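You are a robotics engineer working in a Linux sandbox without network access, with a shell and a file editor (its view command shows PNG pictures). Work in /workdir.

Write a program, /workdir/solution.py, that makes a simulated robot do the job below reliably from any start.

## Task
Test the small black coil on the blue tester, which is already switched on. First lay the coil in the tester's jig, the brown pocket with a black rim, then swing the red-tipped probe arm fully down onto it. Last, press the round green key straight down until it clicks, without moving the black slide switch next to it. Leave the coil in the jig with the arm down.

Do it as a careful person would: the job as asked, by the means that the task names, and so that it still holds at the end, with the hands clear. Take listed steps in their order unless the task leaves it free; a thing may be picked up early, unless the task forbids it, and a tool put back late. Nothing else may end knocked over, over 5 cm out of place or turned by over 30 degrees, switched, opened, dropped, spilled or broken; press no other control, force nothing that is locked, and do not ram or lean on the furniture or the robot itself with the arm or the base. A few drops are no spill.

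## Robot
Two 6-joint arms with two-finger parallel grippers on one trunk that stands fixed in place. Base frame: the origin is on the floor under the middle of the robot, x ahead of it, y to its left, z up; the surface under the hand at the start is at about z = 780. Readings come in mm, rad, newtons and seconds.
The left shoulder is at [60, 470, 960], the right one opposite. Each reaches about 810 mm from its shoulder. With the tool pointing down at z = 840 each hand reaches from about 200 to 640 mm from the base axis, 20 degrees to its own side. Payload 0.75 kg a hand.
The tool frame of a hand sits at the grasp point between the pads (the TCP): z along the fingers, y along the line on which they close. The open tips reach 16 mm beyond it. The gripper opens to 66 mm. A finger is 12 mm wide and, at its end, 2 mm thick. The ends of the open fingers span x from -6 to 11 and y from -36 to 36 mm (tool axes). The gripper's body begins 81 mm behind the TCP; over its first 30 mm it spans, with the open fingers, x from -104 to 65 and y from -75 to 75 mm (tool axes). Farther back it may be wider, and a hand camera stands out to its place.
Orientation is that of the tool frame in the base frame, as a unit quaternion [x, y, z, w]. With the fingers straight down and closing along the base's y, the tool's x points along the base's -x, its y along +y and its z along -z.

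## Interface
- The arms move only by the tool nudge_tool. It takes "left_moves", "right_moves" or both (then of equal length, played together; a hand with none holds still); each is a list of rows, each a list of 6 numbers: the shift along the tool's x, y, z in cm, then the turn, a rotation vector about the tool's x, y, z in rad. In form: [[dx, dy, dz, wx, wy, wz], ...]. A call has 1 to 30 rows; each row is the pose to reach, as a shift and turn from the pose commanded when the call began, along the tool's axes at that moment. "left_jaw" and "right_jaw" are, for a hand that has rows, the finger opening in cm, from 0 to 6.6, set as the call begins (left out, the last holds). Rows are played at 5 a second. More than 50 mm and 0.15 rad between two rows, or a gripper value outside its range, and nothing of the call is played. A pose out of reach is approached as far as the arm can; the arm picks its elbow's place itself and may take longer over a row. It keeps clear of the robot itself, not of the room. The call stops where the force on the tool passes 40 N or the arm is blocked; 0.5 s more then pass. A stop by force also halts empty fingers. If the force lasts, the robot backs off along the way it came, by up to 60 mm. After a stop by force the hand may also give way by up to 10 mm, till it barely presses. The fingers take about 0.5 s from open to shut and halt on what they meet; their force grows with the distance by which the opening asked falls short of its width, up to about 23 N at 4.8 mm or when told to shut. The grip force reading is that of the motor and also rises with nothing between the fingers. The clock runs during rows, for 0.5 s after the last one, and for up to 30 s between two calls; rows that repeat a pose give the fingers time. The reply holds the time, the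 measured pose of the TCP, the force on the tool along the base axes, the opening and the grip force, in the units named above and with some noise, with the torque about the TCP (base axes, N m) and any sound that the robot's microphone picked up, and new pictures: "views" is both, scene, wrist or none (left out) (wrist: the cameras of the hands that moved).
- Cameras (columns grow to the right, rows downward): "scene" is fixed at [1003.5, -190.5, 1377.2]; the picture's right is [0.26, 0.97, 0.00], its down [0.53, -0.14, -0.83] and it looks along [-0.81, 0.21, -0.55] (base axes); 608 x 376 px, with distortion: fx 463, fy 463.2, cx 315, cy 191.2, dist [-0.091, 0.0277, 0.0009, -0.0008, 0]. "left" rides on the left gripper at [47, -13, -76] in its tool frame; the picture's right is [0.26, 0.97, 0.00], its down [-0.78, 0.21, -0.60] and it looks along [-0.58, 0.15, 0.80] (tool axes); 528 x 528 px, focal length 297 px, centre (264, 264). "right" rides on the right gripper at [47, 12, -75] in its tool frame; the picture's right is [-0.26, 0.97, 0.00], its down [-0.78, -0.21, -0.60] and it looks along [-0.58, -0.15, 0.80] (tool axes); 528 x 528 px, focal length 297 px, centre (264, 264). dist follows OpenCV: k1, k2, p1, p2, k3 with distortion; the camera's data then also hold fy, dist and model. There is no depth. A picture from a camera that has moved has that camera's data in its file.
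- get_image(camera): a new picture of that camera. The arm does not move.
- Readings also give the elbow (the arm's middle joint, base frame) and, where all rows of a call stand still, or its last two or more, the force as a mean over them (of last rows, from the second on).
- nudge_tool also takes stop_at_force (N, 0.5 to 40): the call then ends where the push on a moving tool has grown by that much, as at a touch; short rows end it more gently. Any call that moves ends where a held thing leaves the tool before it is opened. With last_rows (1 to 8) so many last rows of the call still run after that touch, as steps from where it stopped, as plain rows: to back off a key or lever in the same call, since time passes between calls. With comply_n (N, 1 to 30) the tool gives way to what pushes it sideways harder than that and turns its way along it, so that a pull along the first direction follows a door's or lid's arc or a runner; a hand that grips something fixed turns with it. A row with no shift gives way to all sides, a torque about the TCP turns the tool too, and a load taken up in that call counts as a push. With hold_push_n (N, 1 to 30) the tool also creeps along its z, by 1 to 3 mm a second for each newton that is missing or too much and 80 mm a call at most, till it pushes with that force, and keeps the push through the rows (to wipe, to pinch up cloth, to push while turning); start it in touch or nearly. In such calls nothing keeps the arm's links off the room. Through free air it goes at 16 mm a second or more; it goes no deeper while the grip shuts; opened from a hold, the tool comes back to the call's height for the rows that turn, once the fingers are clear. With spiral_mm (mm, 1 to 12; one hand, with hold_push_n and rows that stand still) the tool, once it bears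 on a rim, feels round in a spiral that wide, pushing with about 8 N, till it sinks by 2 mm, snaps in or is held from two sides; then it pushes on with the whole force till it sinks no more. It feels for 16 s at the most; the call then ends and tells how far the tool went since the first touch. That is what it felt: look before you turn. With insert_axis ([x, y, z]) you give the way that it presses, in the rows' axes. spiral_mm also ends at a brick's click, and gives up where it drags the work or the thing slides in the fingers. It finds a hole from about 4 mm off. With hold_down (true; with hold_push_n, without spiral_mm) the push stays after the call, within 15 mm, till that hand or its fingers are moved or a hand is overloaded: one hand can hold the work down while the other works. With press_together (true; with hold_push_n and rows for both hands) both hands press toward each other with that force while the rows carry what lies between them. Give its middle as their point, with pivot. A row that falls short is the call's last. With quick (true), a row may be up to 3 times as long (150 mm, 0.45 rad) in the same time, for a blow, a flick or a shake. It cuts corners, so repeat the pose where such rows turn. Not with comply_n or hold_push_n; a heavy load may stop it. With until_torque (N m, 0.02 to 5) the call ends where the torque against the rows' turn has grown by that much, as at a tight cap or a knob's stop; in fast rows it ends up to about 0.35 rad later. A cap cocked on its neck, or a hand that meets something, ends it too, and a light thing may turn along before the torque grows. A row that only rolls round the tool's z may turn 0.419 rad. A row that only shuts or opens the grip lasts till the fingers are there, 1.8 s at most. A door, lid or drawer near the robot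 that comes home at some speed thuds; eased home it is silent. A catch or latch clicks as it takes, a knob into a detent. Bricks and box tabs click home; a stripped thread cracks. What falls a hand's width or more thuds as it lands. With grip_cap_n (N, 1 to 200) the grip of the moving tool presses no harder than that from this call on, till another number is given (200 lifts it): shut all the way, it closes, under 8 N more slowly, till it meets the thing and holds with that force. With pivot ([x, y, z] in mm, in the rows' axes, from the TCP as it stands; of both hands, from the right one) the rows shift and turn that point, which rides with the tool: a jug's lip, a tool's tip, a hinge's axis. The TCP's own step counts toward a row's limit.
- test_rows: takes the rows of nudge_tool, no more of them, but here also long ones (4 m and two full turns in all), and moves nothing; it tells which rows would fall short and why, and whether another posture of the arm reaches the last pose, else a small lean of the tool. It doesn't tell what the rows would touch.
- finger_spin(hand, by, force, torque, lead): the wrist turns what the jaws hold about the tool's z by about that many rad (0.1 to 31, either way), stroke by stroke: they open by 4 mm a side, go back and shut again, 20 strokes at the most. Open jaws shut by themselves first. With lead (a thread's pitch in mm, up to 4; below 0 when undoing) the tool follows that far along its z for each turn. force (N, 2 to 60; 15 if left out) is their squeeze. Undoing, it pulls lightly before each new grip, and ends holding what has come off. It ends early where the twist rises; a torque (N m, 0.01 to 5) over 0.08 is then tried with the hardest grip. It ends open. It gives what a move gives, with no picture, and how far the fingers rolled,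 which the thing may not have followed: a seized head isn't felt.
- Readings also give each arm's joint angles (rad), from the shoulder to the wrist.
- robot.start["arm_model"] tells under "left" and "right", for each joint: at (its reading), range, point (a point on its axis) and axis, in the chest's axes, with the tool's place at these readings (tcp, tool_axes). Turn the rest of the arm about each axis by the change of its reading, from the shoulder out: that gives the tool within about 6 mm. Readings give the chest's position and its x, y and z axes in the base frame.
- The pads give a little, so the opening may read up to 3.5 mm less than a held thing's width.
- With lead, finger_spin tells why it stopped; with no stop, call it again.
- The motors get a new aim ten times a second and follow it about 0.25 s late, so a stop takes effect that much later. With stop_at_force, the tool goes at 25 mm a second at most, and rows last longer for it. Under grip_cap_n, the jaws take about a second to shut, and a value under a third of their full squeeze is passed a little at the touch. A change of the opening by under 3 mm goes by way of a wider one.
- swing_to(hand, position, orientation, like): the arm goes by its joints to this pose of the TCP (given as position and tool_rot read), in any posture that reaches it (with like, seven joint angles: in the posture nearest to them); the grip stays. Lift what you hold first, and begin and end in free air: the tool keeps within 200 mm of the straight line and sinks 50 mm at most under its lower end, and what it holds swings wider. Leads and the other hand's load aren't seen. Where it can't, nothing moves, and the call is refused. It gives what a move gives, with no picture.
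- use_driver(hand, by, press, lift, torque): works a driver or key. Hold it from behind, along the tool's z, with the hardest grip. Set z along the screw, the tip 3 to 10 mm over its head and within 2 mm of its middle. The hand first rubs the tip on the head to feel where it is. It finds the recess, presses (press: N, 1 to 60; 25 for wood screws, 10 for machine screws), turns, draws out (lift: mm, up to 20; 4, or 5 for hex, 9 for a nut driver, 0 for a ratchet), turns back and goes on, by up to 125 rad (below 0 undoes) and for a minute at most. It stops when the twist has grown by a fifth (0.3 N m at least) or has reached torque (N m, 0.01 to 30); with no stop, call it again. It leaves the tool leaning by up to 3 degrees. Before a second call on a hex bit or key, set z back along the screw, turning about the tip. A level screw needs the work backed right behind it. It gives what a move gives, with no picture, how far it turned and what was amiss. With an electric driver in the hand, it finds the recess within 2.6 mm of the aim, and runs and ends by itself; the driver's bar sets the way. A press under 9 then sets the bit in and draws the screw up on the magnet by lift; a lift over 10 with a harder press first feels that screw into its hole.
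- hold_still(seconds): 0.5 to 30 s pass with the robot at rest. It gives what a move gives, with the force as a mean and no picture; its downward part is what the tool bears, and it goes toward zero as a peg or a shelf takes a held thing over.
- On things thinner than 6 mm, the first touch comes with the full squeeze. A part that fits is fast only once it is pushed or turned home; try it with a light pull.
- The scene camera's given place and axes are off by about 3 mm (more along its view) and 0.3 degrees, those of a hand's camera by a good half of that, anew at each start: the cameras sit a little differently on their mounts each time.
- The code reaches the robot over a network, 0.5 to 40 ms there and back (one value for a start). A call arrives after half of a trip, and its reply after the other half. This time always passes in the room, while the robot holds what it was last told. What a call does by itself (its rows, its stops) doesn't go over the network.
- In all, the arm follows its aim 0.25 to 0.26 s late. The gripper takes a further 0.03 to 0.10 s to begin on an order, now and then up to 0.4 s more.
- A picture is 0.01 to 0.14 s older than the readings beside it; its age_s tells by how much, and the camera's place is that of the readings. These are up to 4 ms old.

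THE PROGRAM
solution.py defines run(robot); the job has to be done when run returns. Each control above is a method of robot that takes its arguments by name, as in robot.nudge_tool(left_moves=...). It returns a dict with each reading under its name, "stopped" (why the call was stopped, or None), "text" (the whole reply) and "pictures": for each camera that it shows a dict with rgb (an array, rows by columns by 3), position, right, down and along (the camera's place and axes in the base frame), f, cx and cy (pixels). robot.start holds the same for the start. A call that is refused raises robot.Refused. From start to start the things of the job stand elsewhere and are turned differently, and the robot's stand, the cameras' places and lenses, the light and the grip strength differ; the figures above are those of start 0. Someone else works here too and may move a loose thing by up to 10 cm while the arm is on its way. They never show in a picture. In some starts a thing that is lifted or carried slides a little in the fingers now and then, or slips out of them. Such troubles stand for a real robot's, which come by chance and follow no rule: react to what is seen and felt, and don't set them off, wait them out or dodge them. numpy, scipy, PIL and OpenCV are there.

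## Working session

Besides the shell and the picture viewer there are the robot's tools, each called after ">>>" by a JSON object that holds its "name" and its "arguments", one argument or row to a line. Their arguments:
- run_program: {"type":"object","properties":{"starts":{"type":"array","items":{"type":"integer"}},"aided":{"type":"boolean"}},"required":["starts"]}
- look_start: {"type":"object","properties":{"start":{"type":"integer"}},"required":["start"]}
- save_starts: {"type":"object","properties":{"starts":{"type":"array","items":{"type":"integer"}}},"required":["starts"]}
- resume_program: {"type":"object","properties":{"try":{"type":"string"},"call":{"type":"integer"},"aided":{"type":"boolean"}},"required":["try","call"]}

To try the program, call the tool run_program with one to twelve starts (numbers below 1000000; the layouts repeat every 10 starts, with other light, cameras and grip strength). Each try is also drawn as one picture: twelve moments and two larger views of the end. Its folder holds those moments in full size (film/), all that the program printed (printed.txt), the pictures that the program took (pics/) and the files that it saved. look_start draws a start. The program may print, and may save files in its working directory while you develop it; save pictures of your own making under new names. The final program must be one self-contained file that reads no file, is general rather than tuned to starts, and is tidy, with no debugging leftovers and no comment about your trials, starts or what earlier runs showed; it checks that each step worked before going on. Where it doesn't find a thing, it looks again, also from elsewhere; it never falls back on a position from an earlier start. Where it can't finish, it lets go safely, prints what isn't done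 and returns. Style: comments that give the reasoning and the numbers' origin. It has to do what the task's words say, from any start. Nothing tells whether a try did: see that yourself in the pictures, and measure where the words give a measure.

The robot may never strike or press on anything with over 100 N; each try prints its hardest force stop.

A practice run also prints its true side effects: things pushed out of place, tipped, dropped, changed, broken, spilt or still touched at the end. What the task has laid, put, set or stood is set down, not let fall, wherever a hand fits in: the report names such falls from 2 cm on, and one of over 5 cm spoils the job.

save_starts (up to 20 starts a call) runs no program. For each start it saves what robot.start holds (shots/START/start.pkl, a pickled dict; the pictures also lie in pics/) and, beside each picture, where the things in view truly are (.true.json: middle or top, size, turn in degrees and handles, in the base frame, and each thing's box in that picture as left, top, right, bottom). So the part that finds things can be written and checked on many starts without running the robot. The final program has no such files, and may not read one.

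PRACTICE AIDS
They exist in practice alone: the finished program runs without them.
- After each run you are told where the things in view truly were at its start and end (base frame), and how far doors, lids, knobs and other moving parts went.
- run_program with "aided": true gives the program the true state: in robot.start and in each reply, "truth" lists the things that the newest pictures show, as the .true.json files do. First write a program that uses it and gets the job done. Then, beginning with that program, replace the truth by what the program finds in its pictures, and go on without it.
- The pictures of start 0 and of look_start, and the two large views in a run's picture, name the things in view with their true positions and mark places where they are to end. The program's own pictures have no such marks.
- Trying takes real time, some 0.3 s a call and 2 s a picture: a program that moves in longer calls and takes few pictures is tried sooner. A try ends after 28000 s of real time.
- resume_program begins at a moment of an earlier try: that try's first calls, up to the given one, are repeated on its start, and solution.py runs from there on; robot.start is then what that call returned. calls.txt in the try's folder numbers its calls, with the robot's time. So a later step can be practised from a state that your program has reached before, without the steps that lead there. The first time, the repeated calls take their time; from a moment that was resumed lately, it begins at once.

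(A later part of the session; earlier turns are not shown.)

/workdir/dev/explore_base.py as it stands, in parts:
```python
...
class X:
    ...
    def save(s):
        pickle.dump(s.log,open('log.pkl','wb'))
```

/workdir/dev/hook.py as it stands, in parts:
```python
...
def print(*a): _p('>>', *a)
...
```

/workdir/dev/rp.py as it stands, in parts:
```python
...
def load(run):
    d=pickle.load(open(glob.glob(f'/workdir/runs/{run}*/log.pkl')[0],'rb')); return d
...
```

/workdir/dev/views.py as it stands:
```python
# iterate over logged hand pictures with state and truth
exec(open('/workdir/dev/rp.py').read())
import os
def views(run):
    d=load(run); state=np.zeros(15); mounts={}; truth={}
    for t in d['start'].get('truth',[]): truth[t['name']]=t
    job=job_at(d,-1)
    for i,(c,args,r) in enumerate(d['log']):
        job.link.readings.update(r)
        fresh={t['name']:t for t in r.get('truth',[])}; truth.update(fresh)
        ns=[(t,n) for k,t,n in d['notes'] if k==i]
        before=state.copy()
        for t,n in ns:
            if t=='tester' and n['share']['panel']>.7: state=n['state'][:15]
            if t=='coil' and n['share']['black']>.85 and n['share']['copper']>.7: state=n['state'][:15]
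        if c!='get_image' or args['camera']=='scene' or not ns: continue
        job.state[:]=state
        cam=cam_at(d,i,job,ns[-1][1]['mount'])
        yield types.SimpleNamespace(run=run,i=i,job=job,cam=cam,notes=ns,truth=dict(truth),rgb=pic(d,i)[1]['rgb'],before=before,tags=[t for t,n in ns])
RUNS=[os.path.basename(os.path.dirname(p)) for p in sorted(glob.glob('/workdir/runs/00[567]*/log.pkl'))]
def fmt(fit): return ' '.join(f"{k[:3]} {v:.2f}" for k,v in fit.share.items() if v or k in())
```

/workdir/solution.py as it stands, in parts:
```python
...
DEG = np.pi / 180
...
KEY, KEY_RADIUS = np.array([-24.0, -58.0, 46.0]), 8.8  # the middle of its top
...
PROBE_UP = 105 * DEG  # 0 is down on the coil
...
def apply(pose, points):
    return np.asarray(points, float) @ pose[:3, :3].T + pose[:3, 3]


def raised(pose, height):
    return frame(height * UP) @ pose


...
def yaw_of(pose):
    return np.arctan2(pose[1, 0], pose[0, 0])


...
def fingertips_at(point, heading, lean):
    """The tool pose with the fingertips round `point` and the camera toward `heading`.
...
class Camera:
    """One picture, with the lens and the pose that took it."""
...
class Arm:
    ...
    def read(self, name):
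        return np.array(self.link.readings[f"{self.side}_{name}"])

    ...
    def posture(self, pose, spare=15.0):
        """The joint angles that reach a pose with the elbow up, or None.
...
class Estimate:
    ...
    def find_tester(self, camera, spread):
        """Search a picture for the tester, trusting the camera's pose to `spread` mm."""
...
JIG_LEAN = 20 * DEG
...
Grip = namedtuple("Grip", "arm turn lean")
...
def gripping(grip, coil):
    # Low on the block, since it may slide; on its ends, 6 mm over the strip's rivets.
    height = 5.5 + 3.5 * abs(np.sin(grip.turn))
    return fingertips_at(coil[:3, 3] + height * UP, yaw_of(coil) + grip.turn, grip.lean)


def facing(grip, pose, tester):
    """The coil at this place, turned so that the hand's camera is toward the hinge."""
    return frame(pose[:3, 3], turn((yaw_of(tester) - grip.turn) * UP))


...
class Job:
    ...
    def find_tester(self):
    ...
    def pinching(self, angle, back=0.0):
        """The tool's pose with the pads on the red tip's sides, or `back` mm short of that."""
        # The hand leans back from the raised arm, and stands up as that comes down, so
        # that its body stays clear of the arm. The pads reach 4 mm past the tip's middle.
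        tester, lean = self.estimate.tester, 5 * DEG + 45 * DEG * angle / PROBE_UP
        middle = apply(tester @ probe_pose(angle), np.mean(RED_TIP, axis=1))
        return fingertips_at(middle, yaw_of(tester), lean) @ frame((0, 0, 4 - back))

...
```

```bash
cd /workdir && ls . dev; cat dev/t_stress.py; for s in 55 56 58 62; do echo $s $(ls runs/017_start$s/pics | grep png | tr '\n' ' ' | sed 's/.png//g; s/_right/R/g; s/_left/L/g; s/_scene/S/g' | cut -c1-170); done
```

```text
.:
build.sh
dev
old
pics
runs
shots
solution.py
src
src_bak_2230
start0

dev:
C.pkl
R.pkl
ba_coil.py
ba_coil2.py
ba_finger.py
ba_tester.py
ba_tester2.py
common.py
drop.py
ends.py
err.pkl
errmodel.py
exp_key.py
explore_base.py
fric.py
fric2.py
hook.py
kin.py
m.png
m2.png
m_left.png
m_right.png
m_scene.png
mk_exp.py
mont.py
near.py
ov.py
plot.py
rp.py
slides.py
sum.py
summ.py
t1.py
t2.py
t3.py
t4.py
t5.py
t6.py
t7.py
t8.py
t9.py
t_bare.py
t_brass.py
t_brass2.py
t_coil.py
t_first.py
t_held.py
t_jig.py
t_one.py
t_plan.py
t_plan2.py
t_rel.py
t_room.py
t_show.py
t_start.py
t_stress.py
t_tester.py
t_tester2.py
t_tester3.py
tc.pkl
views.py
exec(open('/workdir/dev/views.py').read())
from multiprocessing import Pool
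def work(run):
    vs=[]
    for v in views(run):
        vs.append(v.cam)
        if len(vs)==2: break
    job=v.job; E=job.estimate; n=[n for t,n in v.notes if t=='coil'][-1]; coil=lying(*n['obj'][:2,3],yaw_of(n['obj']))
    cams=[Camera(load(run)['start']['pictures']['scene'])]+vs
    room=Room(cams,E.tester,coil); pl=Planner(room,E.tester,job.arms,job.placer)
    H=np.zeros(MAP.shape[:2])
    for h,g in sorted(room.layers,key=lambda l:l[0]): H[g==0]=h
    im=cv2.applyColorMap(np.uint8(H*1.4),cv2.COLORMAP_JET)[...,::-1].copy(); im[H==0]=200
    im=cv2.resize(im,None,fx=5,fy=5,interpolation=cv2.INTER_NEAREST)
    P=lambda q: tuple(int(5*c+2) for c in cell_of(q)[::-1])
    rng=np.random.default_rng(1); k=0; out=[]; T=[]
    while k<45:
        a=rng.uniform(0,2*np.pi); c=lying(*(coil[:2,3]+rng.uniform(50,100)*np.array([np.cos(a),np.sin(a)])),rng.uniform(-3.14,3.14))
        if room.footing[cell_of(c[:3,3])]<18: continue
        k+=1; t0=time.time()
        try:
            p=pl.plan(c); g=pl.gap(p.grip,c); col=(0,0,0) if p.height==22 else (255,128,0) if p.height==68 else (255,0,255)
            cv2.line(im,P(c[:3,3]),P(p.goal[:3,3]),col if not p.into_jig else (255,255,255),1); cv2.circle(im,P(c[:3,3]),3,col,-1)
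            if g<3: cv2.circle(im,P(c[:3,3]),7,(255,255,0),1)
        except Setback as e:
            cv2.circle(im,P(c[:3,3]),6,(255,0,0),-1); out.append((c[:2,3].round(),round(yaw_of(c)/DEG),len(pl.grips(c)),room.footing[cell_of(c[:3,3])]))
        T.append(time.time()-t0)
    im=np.ascontiguousarray(im[:480,230:-370]); cv2.putText(im,run,(5,20),0,.6,(0,0,0),2)
    print(run,'fail',out,'max t',round(max(T),1)); return im
with Pool(2) as p: sheet(p.map(work,RUNS[1:]),3)
55 000L 000R 000S 001S 002S 005R 008R 010R 014R 016R 019R 022R 024R 032S 035L 038L 040L 046L 048L 050S 054L 056L 058L 063R 067R 069R 072R 075R 077R 085S 088L 091L 093L 099L
56 000L 000R 000S 001S 002S 005R 008R 010R 014R 016R 018S 022R 024R 026R 030R 033R 035R 038R 041R 048S 051L 054L 056L 062L 065L 067L 071L 073L 076L 078L 080L 084L 089L 091L
58 000L 000R 000S 001S 002S 005R 008R 010R 014R 016R 018R 022R 024R 032S 035L 038L 040L 046L 049L 052S 057L 059L 061L 066R 070R 072R 075R 078R 080R 088S 091L 094L 096L 101L
62 000L 000R 000S 001S 002S 005R 008R 010R 014R 016R 019S 022R 024R 027R 031R 033R 037R 040R 043R 050S 053L 056L 058L 064L 067L 069L 073L 075L 078L 080L 082L 086L 091L 093L
```

```bash
cd /workdir && python3 - <<'EOF'
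import numpy as np, cv2, glob
from PIL import Image
rows=[]
for s,ns in ((55,(38,40,46,48)),(58,(38,40,46,49)),(56,(8,10,14,16)),(62,(8,10,14,16))):
    r=[]
    for n in ns:
        f=[p for p in glob.glob(f'runs/017_start{s}/pics/{n:03d}_*.png')][0]
        im=cv2.resize(np.array(Image.open(f).convert('RGB')),(280,280),interpolation=cv2.INTER_AREA)
        cv2.putText(im,f'{s}: {n}',(4,16),0,.55,(255,0,0),2); r.append(im)
    rows.append(np.hstack(r))
Image.fromarray(np.vstack(rows)).save('dev/m.png')
EOF
```

```text
(no output)
```

View /workdir/dev/m.png

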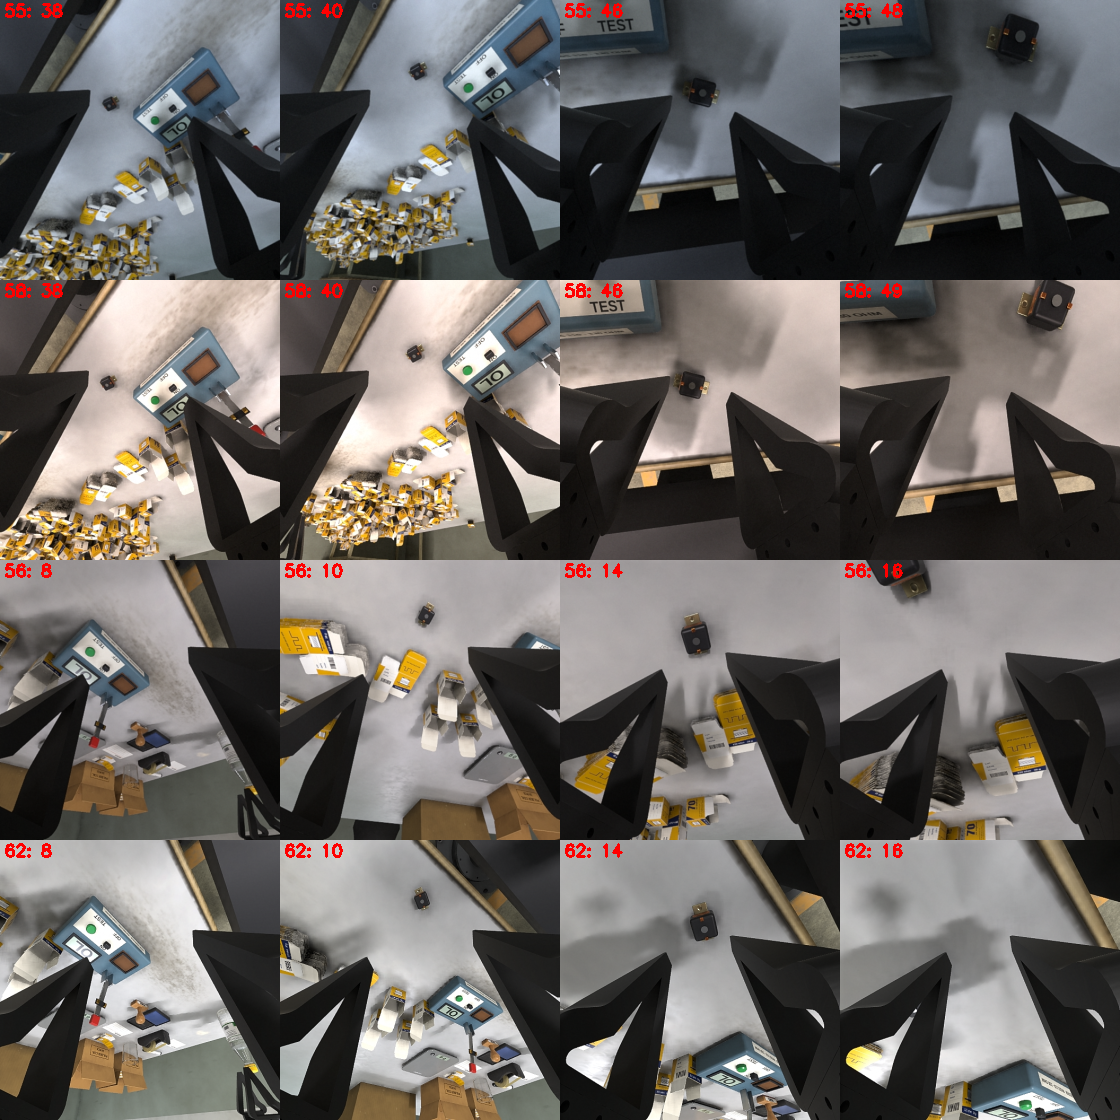

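```bash
cd /workdir && ls shots | head -30 | tr '\n' ' '; cat > dev/t_reach.py <<'EOF'
import pickle, sys, types
exec(open('/workdir/solution.py').read())
start = pickle.load(open('/workdir/shots/0/start.pkl','rb'))
robot = types.SimpleNamespace(start=start, Refused=RuntimeError)
job = Job(robot); E = job.estimate
E.find_tester(Camera(start['pictures']['scene']), 6); print(E.state[12:]/[1,1,DEG])
def spare(arm, poses):
    # largest spare at which all are reachable
    for s in (40,30,20,15,10,5,0):
        if all(arm.posture(p, s) is not None for p in poses): return s
    return -1
for yaw in (0,-15,15):
  print('yaw',yaw)
  for x in (321,371,421,471,521,571):
    row=[]
    for y in (-130,-80,-30,20,70,120,170,220):
        E.state[12:] = x,y,yaw*DEG; arm=job.placer; T=E.tester
        g=Grip(arm,90*DEG,JIG_LEAN)
        ins=spare(arm,[gripping(g,raised(facing(g,E.seat,T),h)) for h in (0,10,26)])
        pr=spare(arm,[job.pinching(a*DEG) for a in range(-6,106,10)]+[job.pinching(PROBE_UP,30)])
        key=max(spare(a,[fingertips_at(apply(T,KEY+(4,0,17+5*np.sin(l))),yaw_of(T),l)]) for a in job.arms for l in (20*DEG,30*DEG,12*DEG))
        row.append(f'{y:4d}{arm.side[0]}:{ins:3d}{pr:3d}{key:3d}')
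    print(x,' |'.join(row))
EOF
python3 dev/t_reach.py
```

```text
0 1 10 11 12 13 14 15 16 17 18 19 2 3 4 5 6 7 8 9 [4.80859711e+02 6.71361351e+01 3.05815963e-01]
yaw 0
321 -130r: 40 40 40 | -80r: 40 40 40 | -30l: 40 40 40 |  20l: 40 40 40 |  70l: 40 40 40 | 120l: 40 40 40 | 170l: 40 40 40 | 220l: 40 40 40
371 -130r: 40 40 40 | -80r: 40 40 40 | -30l: 40 40 40 |  20l: 40 40 40 |  70l: 40 40 40 | 120l: 40 40 40 | 170l: 40 40 40 | 220l: 40 40 40
421 -130r: 40 40 40 | -80r: 30 30 40 | -30l: 30 30 40 |  20l: 40 40 40 |  70l: 40 40 30 | 120l: 40 40 40 | 170l: 40 40 40 | 220l: 40 40 40
471 -130r: 40 30 40 | -80r: 30 20 40 | -30l: 20  5 40 |  20l: 30 30 30 |  70l: 40 40 30 | 120l: 40 40 40 | 170l: 40 40 40 | 220l: 40 30 40
521 -130r: 30 20 40 | -80r:  5 -1 40 | -30l: -1 -1 40 |  20l: 20 10 30 |  70l: 30 30 15 | 120l: 40 40 30 | 170l: 40 30 40 | 220l: 40 20 40
571 -130r: 10 -1 40 | -80r: -1 -1 40 | -30l: -1 -1 30 |  20l: -1 -1  5 |  70l: 20  5 -1 | 120l: 30 30 20 | 170l: 40 30 30 | 220l: 30 20 40
yaw -15
321 -130r: 40 40 40 | -80r: 40 40 40 | -30l: 40 40 40 |  20l: 40 40 40 |  70l: 40 40 40 | 120l: 40 40 40 | 170l: 40 30 40 | 220l: 40 30 40
371 -130r: 40 40 40 | -80r: 30 30 40 | -30l: 40 40 40 |  20l: 40 40 40 |  70l: 40 40 40 | 120l: 40 30 40 | 170l: 40 30 40 | 220l: 30 20 40
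421 -130r: 40 40 40 | -80r: 30 30 40 | -30l: 30 30 40 |  20l: 40 40 30 |  70l: 40 30 40 | 120l: 40 30 40 | 170l: 30 20 40 | 220l: 20 15 40
471 -130r: 30 30 40 | -80r: 10  0 40 | -30l: 20 10 40 |  20l: 40 30 30 |  70l: 40 30 40 | 120l: 30 20 40 | 170l: 20 15 40 | 220l: 15 10 40
521 -130r: 20  5 40 | -80r: -1 -1 40 | -30l:  0 -1 30 |  20l: 30 10 15 |  70l: 30 20 30 | 120l: 20 20 40 | 170l: 20 10 40 | 220l: 10  5 40
571 -130r: -1 -1 40 | -80r: -1 -1 30 | -30l: -1 -1 20 |  20l:  0 -1 -1 |  70l: 20  5 20 | 120l: 20 15 30 | 170l: 15  5 40 | 220l:  5  0 40
yaw 15
321 -130r: 40 40 40 | -80r: 40 40 40 | -30l: 40 40 40 |  20l: 40 40 40 |  70l: 40 40 40 | 120l: 40 40 40 | 170l: 40 40 40 | 220l: 40 40 40
371 -130r: 40 40 40 | -80r: 40 40 40 | -30l: 30 30 40 |  20l: 40 40 40 |  70l: 40 40 40 | 120l: 40 40 40 | 170l: 40 40 40 | 220l: 40 40 40
421 -130r: 40 40 40 | -80r: 40 40 40 | -30l: 30 20 40 |  20l: 40 40 40 |  70l: 40 40 30 | 120l: 40 40 40 | 170l: 40 40 40 | 220l: 40 40 40
471 -130r: 40 30 40 | -80r: 30 30 40 | -30l:  5 -1 40 |  20l: 30 30 40 |  70l: 40 40 30 | 120l: 40 40 30 | 170l: 40 40 40 | 220l: 40 40 40
521 -130r: 40 30 40 | -80r: 30 10 40 | -30l: -1 -1 40 |  20l: 15  5 30 |  70l: 30 30 10 | 120l: 40 40 20 | 170l: 40 40 30 | 220l: 40 40 40
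571 -130r: 30  5 30 | -80r: -1 -1 30 | -30l: -1 -1 30 |  20l: -1 -1 15 |  70l: 15  5 -1 | 120l: 30 30 -1 | 170l: 40 40 20 | 220l: 40 40 30
```

>>> {"name": "run_program", "arguments": {
  "starts": [64,65,66,67,68,69,70,71,72,73,74,75]
}}

```text
start 64: the program ran to its end; ended at 122 s after 86 calls; force stops 0; side effects: none; picture: runs/018_start64/film.png
truly, at the start (base frame, mm): pulser coil middle [420.0, -212.0, 790.0], turned 52.0 degrees; tester jig top [407.0, 165.0, 822.0], turned -90.0 degrees; probe arm middle [476.0, 165.0, 910.0], turned to 105.0 degrees (shut 0.0, open 105.0); test key middle [397.0, 62.0, 824.0], slid to -0.0 (shut 0.0, open 4.0); label-side dust flap middle [516.0, -84.0, 834.0], turned to -11.9 degrees (shut 90.0, open 0.0); far-side dust flap middle [514.0, -37.0, 834.0], turned to -6.1 degrees (shut 90.0, open 0.0); lid tuck middle [555.0, -56.0, 871.0], turned to 15.3 degrees (shut 90.0, open 0.0); label-side dust flap middle [505.0, 12.0, 834.0], turned to -11.5 degrees (shut 90.0, open 0.0); lid tuck middle [541.0, 30.0, 873.0], turned to 15.3 degrees (shut 90.0, open 0.0); carton lid middle [545.0, -57.0, 845.0], turned to -24.4 degrees (shut 90.0, open 0.0); tester switch middle [400.0, 105.0, 825.0], slid to 16.0 (shut 0.0, open 16.0); carton lid middle [536.0, 31.0, 847.0], turned to -14.3 degrees (shut 90.0, open 0.0); bottom tuck middle [485.0, -150.0, 789.0], turned to 0.0 degrees (shut 90.0, open 0.0); open carton middle [515.0, -60.0, 802.0], turned -84.0 degrees; far-side dust flap middle [515.0, 59.0, 834.0], turned to -14.8 degrees (shut 90.0, open 0.0); bottom tuck middle [484.0, -152.0, 786.0], turned to 0.0 degrees (shut 90.0, open 0.0)
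truly, at the end (base frame, mm): pulser coil middle [408.0, 164.0, 832.0], turned 90.0 degrees; tester jig top [407.0, 165.0, 822.0], turned -90.0 degrees; probe arm middle [399.0, 165.0, 850.0], turned to -0.0 degrees (shut 0.0, open 105.0); test key middle [397.0, 62.0, 824.0], slid to -0.0 (shut 0.0, open 4.0); water bottle middle [300.0, 640.0, 886.0], turned -90.0 degrees; top far-side dust flap middle [501.0, -298.0, 822.0], turned to 9.0 degrees (shut 90.0, open 0.0); folding carton middle [511.0, -329.0, 821.0], turned 19.0 degrees; folding carton middle [510.0, -329.0, 819.0], turned 16.0 degrees; top far-side dust flap middle [502.0, -297.0, 819.0], turned to 4.5 degrees (shut 90.0, open 0.0); folding carton middle [509.0, -328.0, 816.0], turned 16.0 degrees; folding carton middle [509.0, -330.0, 814.0], turned 16.0 degrees; bottom lid middle [525.0, -371.0, 824.0], turned to -9.0 degrees (shut 90.0, open 0.0); bottom lid middle [522.0, -371.0, 821.0], turned to -4.5 degrees (shut 90.0, open 0.0); folding carton middle [509.0, -331.0, 811.0], turned 18.0 degrees; bottom lid middle [521.0, -371.0, 816.0], turned to 0.0 degrees (shut 90.0, open 0.0); bottom tuck middle [534.0, -396.0, 830.0], turned to -10.0 degrees (shut 90.0, open 0.0)
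truly, parts that move: probe arm turns from 0 (shut) to 105 (open) degrees: 105 at the start, -0.2 to 105 on the way, -0 at the end; test key slides from 0 (shut) to 4 (open) mm: -0 at the start, -0 to 4 on the way, -0 at the end; label-side dust flap turns from 90 (shut) to 0 (open) degrees: -11.9 at the start, -11.9 to -11.9 on the way, -11.9 at the end; far-side dust flap turns from 90 (shut) to 0 (open) degrees: -6.1 at the start, -6.1 to -6.1 on the way, -6.1 at the end; lid tuck turns from 90 (shut) to 0 (open) degrees: 15.3 at the start, 15.3 to 15.3 on the way, 15.3 at the end; label-side dust flap turns from 90 (shut) to 0 (open) degrees: -11.5 at the start, -11.5 to -11.5 on the way, -11.5 at the end; lid tuck turns from 90 (shut) to 0 (open) degrees: 15.3 at the start, 15.3 to 15.3 on the way, 15.3 at the end; carton lid turns from 90 (shut) to 0 (open) degrees: -24.4 at the start, -24.4 to -24.4 on the way, -24.4 at the end

start 65: the program ran to its end; ended at 119 s after 84 calls; force stops 0; side effects: none; picture: runs/018_start65/film.png
truly, at the start (base frame, mm): pulser coil middle [432.0, -64.0, 790.0], turned -121.0 degrees; tester jig top [407.0, 115.0, 822.0], turned -90.0 degrees; probe arm middle [476.0, 115.0, 910.0], turned to 105.0 degrees (shut 0.0, open 105.0); test key middle [397.0, 12.0, 824.0], slid to -0.0 (shut 0.0, open 4.0); tester switch middle [400.0, 55.0, 825.0], slid to 16.0 (shut 0.0, open 16.0); coil tester middle [421.0, 70.0, 818.0], turned -90.0 degrees; rubber stamp middle [520.0, 320.0, 819.0], turned -82.0 degrees; label-side dust flap middle [505.0, -38.0, 834.0], turned to -11.5 degrees (shut 90.0, open 0.0); far-side dust flap middle [515.0, 9.0, 834.0], turned to -14.8 degrees (shut 90.0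, open 0.0); lid tuck middle [541.0, -20.0, 873.0], turned to 15.3 degrees (shut 90.0, open 0.0); far-side dust flap middle [514.0, -87.0, 834.0], turned to -6.1 degrees (shut 90.0, open 0.0); label-side dust flap middle [516.0, -134.0, 834.0], turned to -11.9 degrees (shut 90.0, open 0.0); lid tuck middle [555.0, -106.0, 871.0], turned to 15.3 degrees (shut 90.0, open 0.0); carton lid middle [536.0, -19.0, 847.0], turned to -14.3 degrees (shut 90.0, open 0.0); carton lid middle [545.0, -107.0, 845.0], turned to -24.4 degrees (shut 90.0, open 0.0); open carton middle [510.0, -15.0, 802.0], turned -99.0 degrees
truly, at the end (base frame, mm): pulser coil middle [406.0, 116.0, 832.0], turned -90.0 degrees; tester jig top [406.0, 116.0, 822.0], turned -90.0 degrees; probe arm middle [399.0, 116.0, 850.0], turned to -0.0 degrees (shut 0.0, open 105.0); test key middle [396.0, 13.0, 824.0], slid to -0.0 (shut 0.0, open 4.0); top far-side dust flap middle [501.0, -348.0, 822.0], turned to 9.0 degrees (shut 90.0, open 0.0); top far-side dust flap middle [502.0, -347.0, 819.0], turned to 4.5 degrees (shut 90.0, open 0.0); folding carton middle [511.0, -379.0, 821.0], turned 19.0 degrees; top far-side dust flap middle [502.0, -347.0, 815.0], turned to -0.0 degrees (shut 90.0, open 0.0); folding carton middle [510.0, -379.0, 819.0], turned 16.0 degrees; folding carton middle [509.0, -378.0, 816.0], turned 16.0 degrees; folding carton middle [509.0, -380.0, 814.0], turned 16.0 degrees; top far-side dust flap middle [498.0, -352.0, 804.0], turned to -0.0 degrees (shut 90.0, open 0.0); folding carton middle [509.0, -381.0, 811.0], turned 18.0 degrees; bottom lid middle [525.0, -421.0, 824.0], turned to -9.0 degrees (shut 90.0, open 0.0); folding carton middle [509.0, -382.0, 805.0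], turned 21.0 degrees; folding carton middle [509.0, -384.0, 802.0], turned 21.0 degrees
truly, parts that move: probe arm turns from 0 (shut) to 105 (open) degrees: 105 at the start, -0.2 to 105 on the way, -0 at the end; test key slides from 0 (shut) to 4 (open) mm: -0 at the start, -0 to 4 on the way, -0 at the end; tester switch slides from 0 (shut) to 16 (open) mm: 16 at the start, 16 to 16 on the way, 16 at the end; label-side dust flap turns from 90 (shut) to 0 (open) degrees: -11.5 at the start, -11.5 to -11.5 on the way, -11.5 at the end; far-side dust flap turns from 90 (shut) to 0 (open) degrees: -14.8 at the start, -14.8 to -14.8 on the way, -14.8 at the end; lid tuck turns from 90 (shut) to 0 (open) degrees: 15.3 at the start, 15.3 to 15.3 on the way, 15.3 at the end; far-side dust flap turns from 90 (shut) to 0 (open) degrees: -6.1 at the start, -6.1 to -6.1 on the way, -6.1 at the end; label-side dust flap turns from 90 (shut) to 0 (open) degrees: -11.9 at the start, -11.9 to -11.9 on the way, -11.9 at the end

start 66: the program ran to its end; ended at 121 s after 86 calls; force stops 0; side effects: none; picture: runs/018_start66/film.png
truly, at the start (base frame, mm): pulser coil middle [406.0, -213.0, 790.0], turned -8.0 degrees; tester jig top [407.0, 115.0, 822.0], turned -90.0 degrees; probe arm middle [476.0, 115.0, 910.0], turned to 105.0 degrees (shut 0.0, open 105.0); test key middle [397.0, 12.0, 824.0], slid to -0.0 (shut 0.0, open 4.0); tester switch middle [400.0, 55.0, 825.0], slid to 16.0 (shut 0.0, open 16.0); coil tester middle [421.0, 70.0, 818.0], turned -90.0 degrees; lid tuck middle [541.0, -20.0, 873.0], turned to 15.3 degrees (shut 90.0, open 0.0); far-side dust flap middle [514.0, -87.0, 834.0], turned to -6.1 degrees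 (shut 90.0, open 0.0); lid tuck middle [555.0, -106.0, 871.0], turned to 15.3 degrees (shut 90.0, open 0.0); label-side dust flap middle [516.0, -134.0, 834.0], turned to -11.9 degrees (shut 90.0, open 0.0); far-side dust flap middle [515.0, 9.0, 834.0], turned to -14.8 degrees (shut 90.0, open 0.0); carton lid middle [536.0, -19.0, 847.0], turned to -14.3 degrees (shut 90.0, open 0.0); carton lid middle [545.0, -107.0, 845.0], turned to -24.4 degrees (shut 90.0, open 0.0); open carton middle [515.0, -110.0, 802.0], turned -84.0 degrees; open carton middle [510.0, -15.0, 802.0], turned -99.0 degrees; bottom tuck middle [485.0, -200.0, 789.0], turned to 0.0 degrees (shut 90.0, open 0.0)
truly, at the end (base frame, mm): pulser coil middle [408.0, 114.0, 832.0], turned 90.0 degrees; tester jig top [407.0, 115.0, 822.0], turned -90.0 degrees; probe arm middle [400.0, 115.0, 850.0], turned to -0.0 degrees (shut 0.0, open 105.0); test key middle [397.0, 12.0, 824.0], slid to -0.0 (shut 0.0, open 4.0); lid middle [300.0, 590.0, 990.0], turned -90.0 degrees; water bottle middle [300.0, 590.0, 886.0], turned -90.0 degrees; top far-side dust flap middle [501.0, -348.0, 822.0], turned to 9.0 degrees (shut 90.0, open 0.0); top far-side dust flap middle [502.0, -347.0, 819.0], turned to 4.5 degrees (shut 90.0, open 0.0); top far-side dust flap middle [502.0, -347.0, 815.0], turned to -0.0 degrees (shut 90.0, open 0.0); folding carton middle [511.0, -379.0, 821.0], turned 19.0 degrees; folding carton middle [510.0, -379.0, 819.0], turned 16.0 degrees; folding carton middle [509.0, -378.0, 816.0], turned 16.0 degrees; folding carton middle [509.0, -380.0, 814.0], turned 16.0 degrees; top far-side dust flap middle [498.0, -352.0, 804.0], turned to -0.0 degrees (shut 90.0, open 0.0);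 folding carton middle [509.0, -381.0, 811.0], turned 18.0 degrees; folding carton middle [509.0, -382.0, 805.0], turned 21.0 degrees
truly, parts that move: probe arm turns from 0 (shut) to 105 (open) degrees: 105 at the start, -0.2 to 105 on the way, -0 at the end; test key slides from 0 (shut) to 4 (open) mm: -0 at the start, -0 to 4 on the way, -0 at the end; tester switch slides from 0 (shut) to 16 (open) mm: 16 at the start, 16 to 16 on the way, 16 at the end; lid tuck turns from 90 (shut) to 0 (open) degrees: 15.3 at the start, 15.3 to 15.3 on the way, 15.3 at the end; far-side dust flap turns from 90 (shut) to 0 (open) degrees: -6.1 at the start, -6.1 to -6.1 on the way, -6.1 at the end; lid tuck turns from 90 (shut) to 0 (open) degrees: 15.3 at the start, 15.3 to 15.3 on the way, 15.3 at the end; label-side dust flap turns from 90 (shut) to 0 (open) degrees: -11.9 at the start, -11.9 to -7.2 on the way, -7.2 at the end; far-side dust flap turns from 90 (shut) to 0 (open) degrees: -14.8 at the start, -14.8 to -14.8 on the way, -14.8 at the end

start 67: the program ran to its end; ended at 137 s after 89 calls; force stops 0; side effects: none; picture: runs/018_start67/film.png
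truly, at the start (base frame, mm): pulser coil middle [283.0, -142.0, 790.0], turned 57.0 degrees; tester jig top [407.0, 65.0, 822.0], turned -90.0 degrees; probe arm middle [476.0, 65.0, 910.0], turned to 105.0 degrees (shut 0.0, open 105.0); test key middle [397.0, -38.0, 824.0], slid to -0.0 (shut 0.0, open 4.0); tester switch middle [400.0, 5.0, 825.0], slid to 16.0 (shut 0.0, open 16.0); label-side dust flap middle [505.0, -88.0, 834.0], turned to -11.5 degrees (shut 90.0, open 0.0); far-side dust flap middle [514.0, -137.0, 834.0], turned to -6.1 degrees (shut 90.0, open 0.0); lid tuck middle [541.0, -70.0, 873.0], turned to 15.3 degrees (shut 90.0, open 0.0); label-side dust flap middle [516.0, -184.0, 834.0], turned to -11.9 degrees (shut 90.0, open 0.0); lid tuck middle [555.0, -156.0, 871.0], turned to 15.3 degrees (shut 90.0, open 0.0); coil tester middle [421.0, 20.0, 818.0], turned -90.0 degrees; carton lid middle [545.0, -157.0, 845.0], turned to -24.4 degrees (shut 90.0, open 0.0); carton lid middle [536.0, -69.0, 847.0], turned to -14.3 degrees (shut 90.0, open 0.0); far-side dust flap middle [515.0, -41.0, 834.0], turned to -14.8 degrees (shut 90.0, open 0.0); open carton middle [515.0, -160.0, 802.0], turned -84.0 degrees; open carton middle [510.0, -65.0, 802.0], turned -99.0 degrees
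truly, at the end (base frame, mm): pulser coil middle [406.0, 64.0, 832.0], turned 91.0 degrees; tester jig top [406.0, 64.0, 822.0], turned -89.0 degrees; probe arm middle [398.0, 64.0, 850.0], turned to -0.0 degrees (shut 0.0, open 105.0); test key middle [397.0, -39.0, 824.0], slid to -0.0 (shut 0.0, open 4.0); lid middle [300.0, 540.0, 990.0], turned -90.0 degrees; water bottle middle [300.0, 540.0, 886.0], turned -90.0 degrees; bottom tuck middle [485.0, -250.0, 789.0], turned to 0.0 degrees (shut 90.0, open 0.0); rubber stamp middle [520.0, 270.0, 819.0], turned -82.0 degrees; bottom lid middle [525.0, -479.0, 791.0], turned to 0.0 degrees (shut 90.0, open 0.0); bottom lid middle [525.0, -478.0, 787.0], turned to 0.0 degrees (shut 90.0, open 0.0); bottom lid middle [521.0, -479.0, 784.0], turned to 0.0 degrees (shut 90.0, open 0.0); ink pad middle [560.0, 380.0, 788.0], turned -90.0 degrees; bottom lid middle [521.0, -479.0, 781.0], turned to 0.1 degrees (shut 90.0, open 0.0); label-side dust flap middle [516.0, -184.0, 834.0], turned to -11.9 degrees (shut 90.0, open 0.0); far-side dust flap middle [514.0, -137.0, 834.0], turned to -6.1 degrees (shut 90.0, open 0.0); open carton middle [515.0, -160.0, 802.0], turned -84.0 degrees
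truly, parts that move: probe arm turns from 0 (shut) to 105 (open) degrees: 105 at the start, -0.2 to 105 on the way, -0 at the end; test key slides from 0 (shut) to 4 (open) mm: -0 at the start, -0 to 4 on the way, -0 at the end; tester switch slides from 0 (shut) to 16 (open) mm: 16 at the start, 16 to 16 on the way, 16 at the end; label-side dust flap turns from 90 (shut) to 0 (open) degrees: -11.5 at the start, -11.5 to -11.5 on the way, -11.5 at the end; far-side dust flap turns from 90 (shut) to 0 (open) degrees: -6.1 at the start, -6.1 to -6.1 on the way, -6.1 at the end; lid tuck turns from 90 (shut) to 0 (open) degrees: 15.3 at the start, 15.3 to 15.3 on the way, 15.3 at the end; label-side dust flap turns from 90 (shut) to 0 (open) degrees: -11.9 at the start, -11.9 to -11.9 on the way, -11.9 at the end; lid tuck turns from 90 (shut) to 0 (open) degrees: 15.3 at the start, 15.3 to 15.3 on the way, 15.3 at the end

start 68: the program ran to its end; ended at 129 s after 92 calls; force stops 0; side effects: none; picture: runs/018_start68/film.png
truly, at the start (base frame, mm): pulser coil middle [406.0, -161.0, 790.0], turned -50.0 degrees; tester jig top [407.0, 115.0, 822.0], turned -90.0 degrees; probe arm middle [476.0, 115.0, 910.0], turned to 105.0 degrees (shut 0.0, open 105.0); test key middle [397.0, 12.0, 824.0], slid to -0.0 (shut 0.0, open 4.0); tester switch middle [400.0, 55.0, 825.0], slid to 16.0 (shut 0.0, open 16.0); coil tester middle [421.0, 70.0, 818.0], turned -90.0 degrees; rubber stamp middle [520.0, 320.0, 819.0], turned -82.0 degrees; label-side dust flap middle [505.0, -38.0, 834.0], turned to -11.5 degrees (shut 90.0, open 0.0); lid tuck middle [541.0, -20.0, 873.0], turned to 15.3 degrees (shut 90.0, open 0.0); far-side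 dust flap middle [514.0, -87.0, 834.0], turned to -6.1 degrees (shut 90.0, open 0.0); far-side dust flap middle [515.0, 9.0, 834.0], turned to -14.8 degrees (shut 90.0, open 0.0); carton lid middle [536.0, -19.0, 847.0], turned to -14.3 degrees (shut 90.0, open 0.0); lid tuck middle [555.0, -106.0, 871.0], turned to 15.3 degrees (shut 90.0, open 0.0); label-side dust flap middle [516.0, -134.0, 834.0], turned to -11.9 degrees (shut 90.0, open 0.0); carton lid middle [545.0, -107.0, 845.0], turned to -24.4 degrees (shut 90.0, open 0.0); open carton middle [510.0, -15.0, 802.0], turned -99.0 degrees
truly, at the end (base frame, mm): pulser coil middle [407.0, 116.0, 832.0], turned -90.0 degrees; tester jig top [407.0, 115.0, 822.0], turned -90.0 degrees; probe arm middle [400.0, 115.0, 850.0], turned to -0.0 degrees (shut 0.0, open 105.0); test key middle [397.0, 12.0, 824.0], slid to -0.0 (shut 0.0, open 4.0); water bottle middle [300.0, 590.0, 886.0], turned -90.0 degrees; top far-side dust flap middle [501.0, -348.0, 822.0], turned to 9.0 degrees (shut 90.0, open 0.0); top far-side dust flap middle [502.0, -347.0, 819.0], turned to 4.5 degrees (shut 90.0, open 0.0); top far-side dust flap middle [502.0, -347.0, 815.0], turned to -0.0 degrees (shut 90.0, open 0.0); folding carton middle [511.0, -379.0, 821.0], turned 19.0 degrees; folding carton middle [510.0, -379.0, 819.0], turned 16.0 degrees; folding carton middle [509.0, -378.0, 816.0], turned 16.0 degrees; folding carton middle [509.0, -380.0, 814.0], turned 16.0 degrees; top far-side dust flap middle [498.0, -352.0, 804.0], turned to -0.0 degrees (shut 90.0, open 0.0); folding carton middle [509.0, -381.0, 811.0], turned 18.0 degrees; folding carton middle [509.0, -382.0, 805.0], turned 21.0 degrees; bottom lid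 middle [525.0, -421.0, 824.0], turned to -9.0 degrees (shut 90.0, open 0.0)
truly, parts that move: probe arm turns from 0 (shut) to 105 (open) degrees: 105 at the start, -0.2 to 105 on the way, -0 at the end; test key slides from 0 (shut) to 4 (open) mm: -0 at the start, -0 to 4 on the way, -0 at the end; tester switch slides from 0 (shut) to 16 (open) mm: 16 at the start, 16 to 16 on the way, 16 at the end; label-side dust flap turns from 90 (shut) to 0 (open) degrees: -11.5 at the start, -11.5 to -11.5 on the way, -11.5 at the end; lid tuck turns from 90 (shut) to 0 (open) degrees: 15.3 at the start, 15.3 to 15.3 on the way, 15.3 at the end; far-side dust flap turns from 90 (shut) to 0 (open) degrees: -6.1 at the start, -6.1 to -6.1 on the way, -6.1 at the end; far-side dust flap turns from 90 (shut) to 0 (open) degrees: -14.8 at the start, -14.8 to -14.8 on the way, -14.8 at the end; carton lid turns from 90 (shut) to 0 (open) degrees: -14.3 at the start, -14.3 to -14.3 on the way, -14.3 at the end

start 69: the program ran to its end; ended at 157 s after 104 calls; force stops 0; side effects: none; picture: runs/018_start69/film.png
truly, at the start (base frame, mm): pulser coil middle [339.0, -152.0, 790.0], turned 87.0 degrees; tester jig top [407.0, 65.0, 822.0], turned -90.0 degrees; probe arm middle [476.0, 65.0, 910.0], turned to 105.0 degrees (shut 0.0, open 105.0); test key middle [397.0, -38.0, 824.0], slid to -0.0 (shut 0.0, open 4.0); tester switch middle [400.0, 5.0, 825.0], slid to 16.0 (shut 0.0, open 16.0); coil tester middle [421.0, 20.0, 818.0], turned -90.0 degrees; rubber stamp middle [520.0, 270.0, 819.0], turned -82.0 degrees; label-side dust flap middle [505.0, -88.0, 834.0], turned to -11.5 degrees (shut 90.0, open 0.0); lid tuck middle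 [541.0, -70.0, 873.0], turned to 15.3 degrees (shut 90.0, open 0.0); far-side dust flap middle [515.0, -41.0, 834.0], turned to -14.8 degrees (shut 90.0, open 0.0); far-side dust flap middle [514.0, -137.0, 834.0], turned to -6.1 degrees (shut 90.0, open 0.0); carton lid middle [536.0, -69.0, 847.0], turned to -14.3 degrees (shut 90.0, open 0.0); lid tuck middle [555.0, -156.0, 871.0], turned to 15.3 degrees (shut 90.0, open 0.0); label-side dust flap middle [516.0, -184.0, 834.0], turned to -11.9 degrees (shut 90.0, open 0.0); carton lid middle [545.0, -157.0, 845.0], turned to -24.4 degrees (shut 90.0, open 0.0); open carton middle [510.0, -65.0, 802.0], turned -99.0 degrees
truly, at the end (base frame, mm): pulser coil middle [406.0, 65.0, 832.0], turned 90.0 degrees; tester jig top [407.0, 65.0, 822.0], turned -90.0 degrees; probe arm middle [400.0, 65.0, 850.0], turned to -0.0 degrees (shut 0.0, open 105.0); test key middle [397.0, -38.0, 824.0], slid to -0.0 (shut 0.0, open 4.0); top far-side dust flap middle [501.0, -398.0, 822.0], turned to 9.0 degrees (shut 90.0, open 0.0); top far-side dust flap middle [502.0, -397.0, 819.0], turned to 4.5 degrees (shut 90.0, open 0.0); folding carton middle [511.0, -429.0, 821.0], turned 19.0 degrees; top tuck middle [529.0, -348.0, 830.0], turned to 12.0 degrees (shut 90.0, open 0.0); top tuck middle [532.0, -347.0, 823.0], turned to 6.0 degrees (shut 90.0, open 0.0); top lid middle [538.0, -373.0, 824.0], turned to 10.0 degrees (shut 90.0, open 0.0); top tuck middle [532.0, -347.0, 818.0], turned to 2.4 degrees (shut 90.0, open 0.0); top label-side dust flap middle [541.0, -385.0, 823.0], turned to -12.0 degrees (shut 90.0, open 0.0); top tuck middle [532.0, -347.0, 815.0], turned to -0.0 degrees (shut 90.0, open 0.0); top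 lid middle [540.0, -374.0, 820.0], turned to 5.0 degrees (shut 90.0, open 0.0); bottom lid middle [525.0, -471.0, 824.0], turned to -9.0 degrees (shut 90.0, open 0.0); top tuck middle [524.0, -349.0, 804.0], turned to -0.0 degrees (shut 90.0, open 0.0)
truly, parts that move: probe arm turns from 0 (shut) to 105 (open) degrees: 105 at the start, -0.2 to 105 on the way, -0 at the end; test key slides from 0 (shut) to 4 (open) mm: -0 at the start, -0 to 4 on the way, -0 at the end; tester switch slides from 0 (shut) to 16 (open) mm: 16 at the start, 16 to 16 on the way, 16 at the end; label-side dust flap turns from 90 (shut) to 0 (open) degrees: -11.5 at the start, -11.5 to -11.5 on the way, -11.5 at the end; lid tuck turns from 90 (shut) to 0 (open) degrees: 15.3 at the start, 15.3 to 15.3 on the way, 15.3 at the end; far-side dust flap turns from 90 (shut) to 0 (open) degrees: -14.8 at the start, -14.8 to -14.8 on the way, -14.8 at the end; far-side dust flap turns from 90 (shut) to 0 (open) degrees: -6.1 at the start, -6.1 to -6.1 on the way, -6.1 at the end; carton lid turns from 90 (shut) to 0 (open) degrees: -14.3 at the start, -14.3 to -14.3 on the way, -14.3 at the end
Setback: the coil is no longer where it was.

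start 70: the program ran to its end; ended at 157 s after 108 calls; force stops 0; side effects: none; picture: runs/018_start70/film.png
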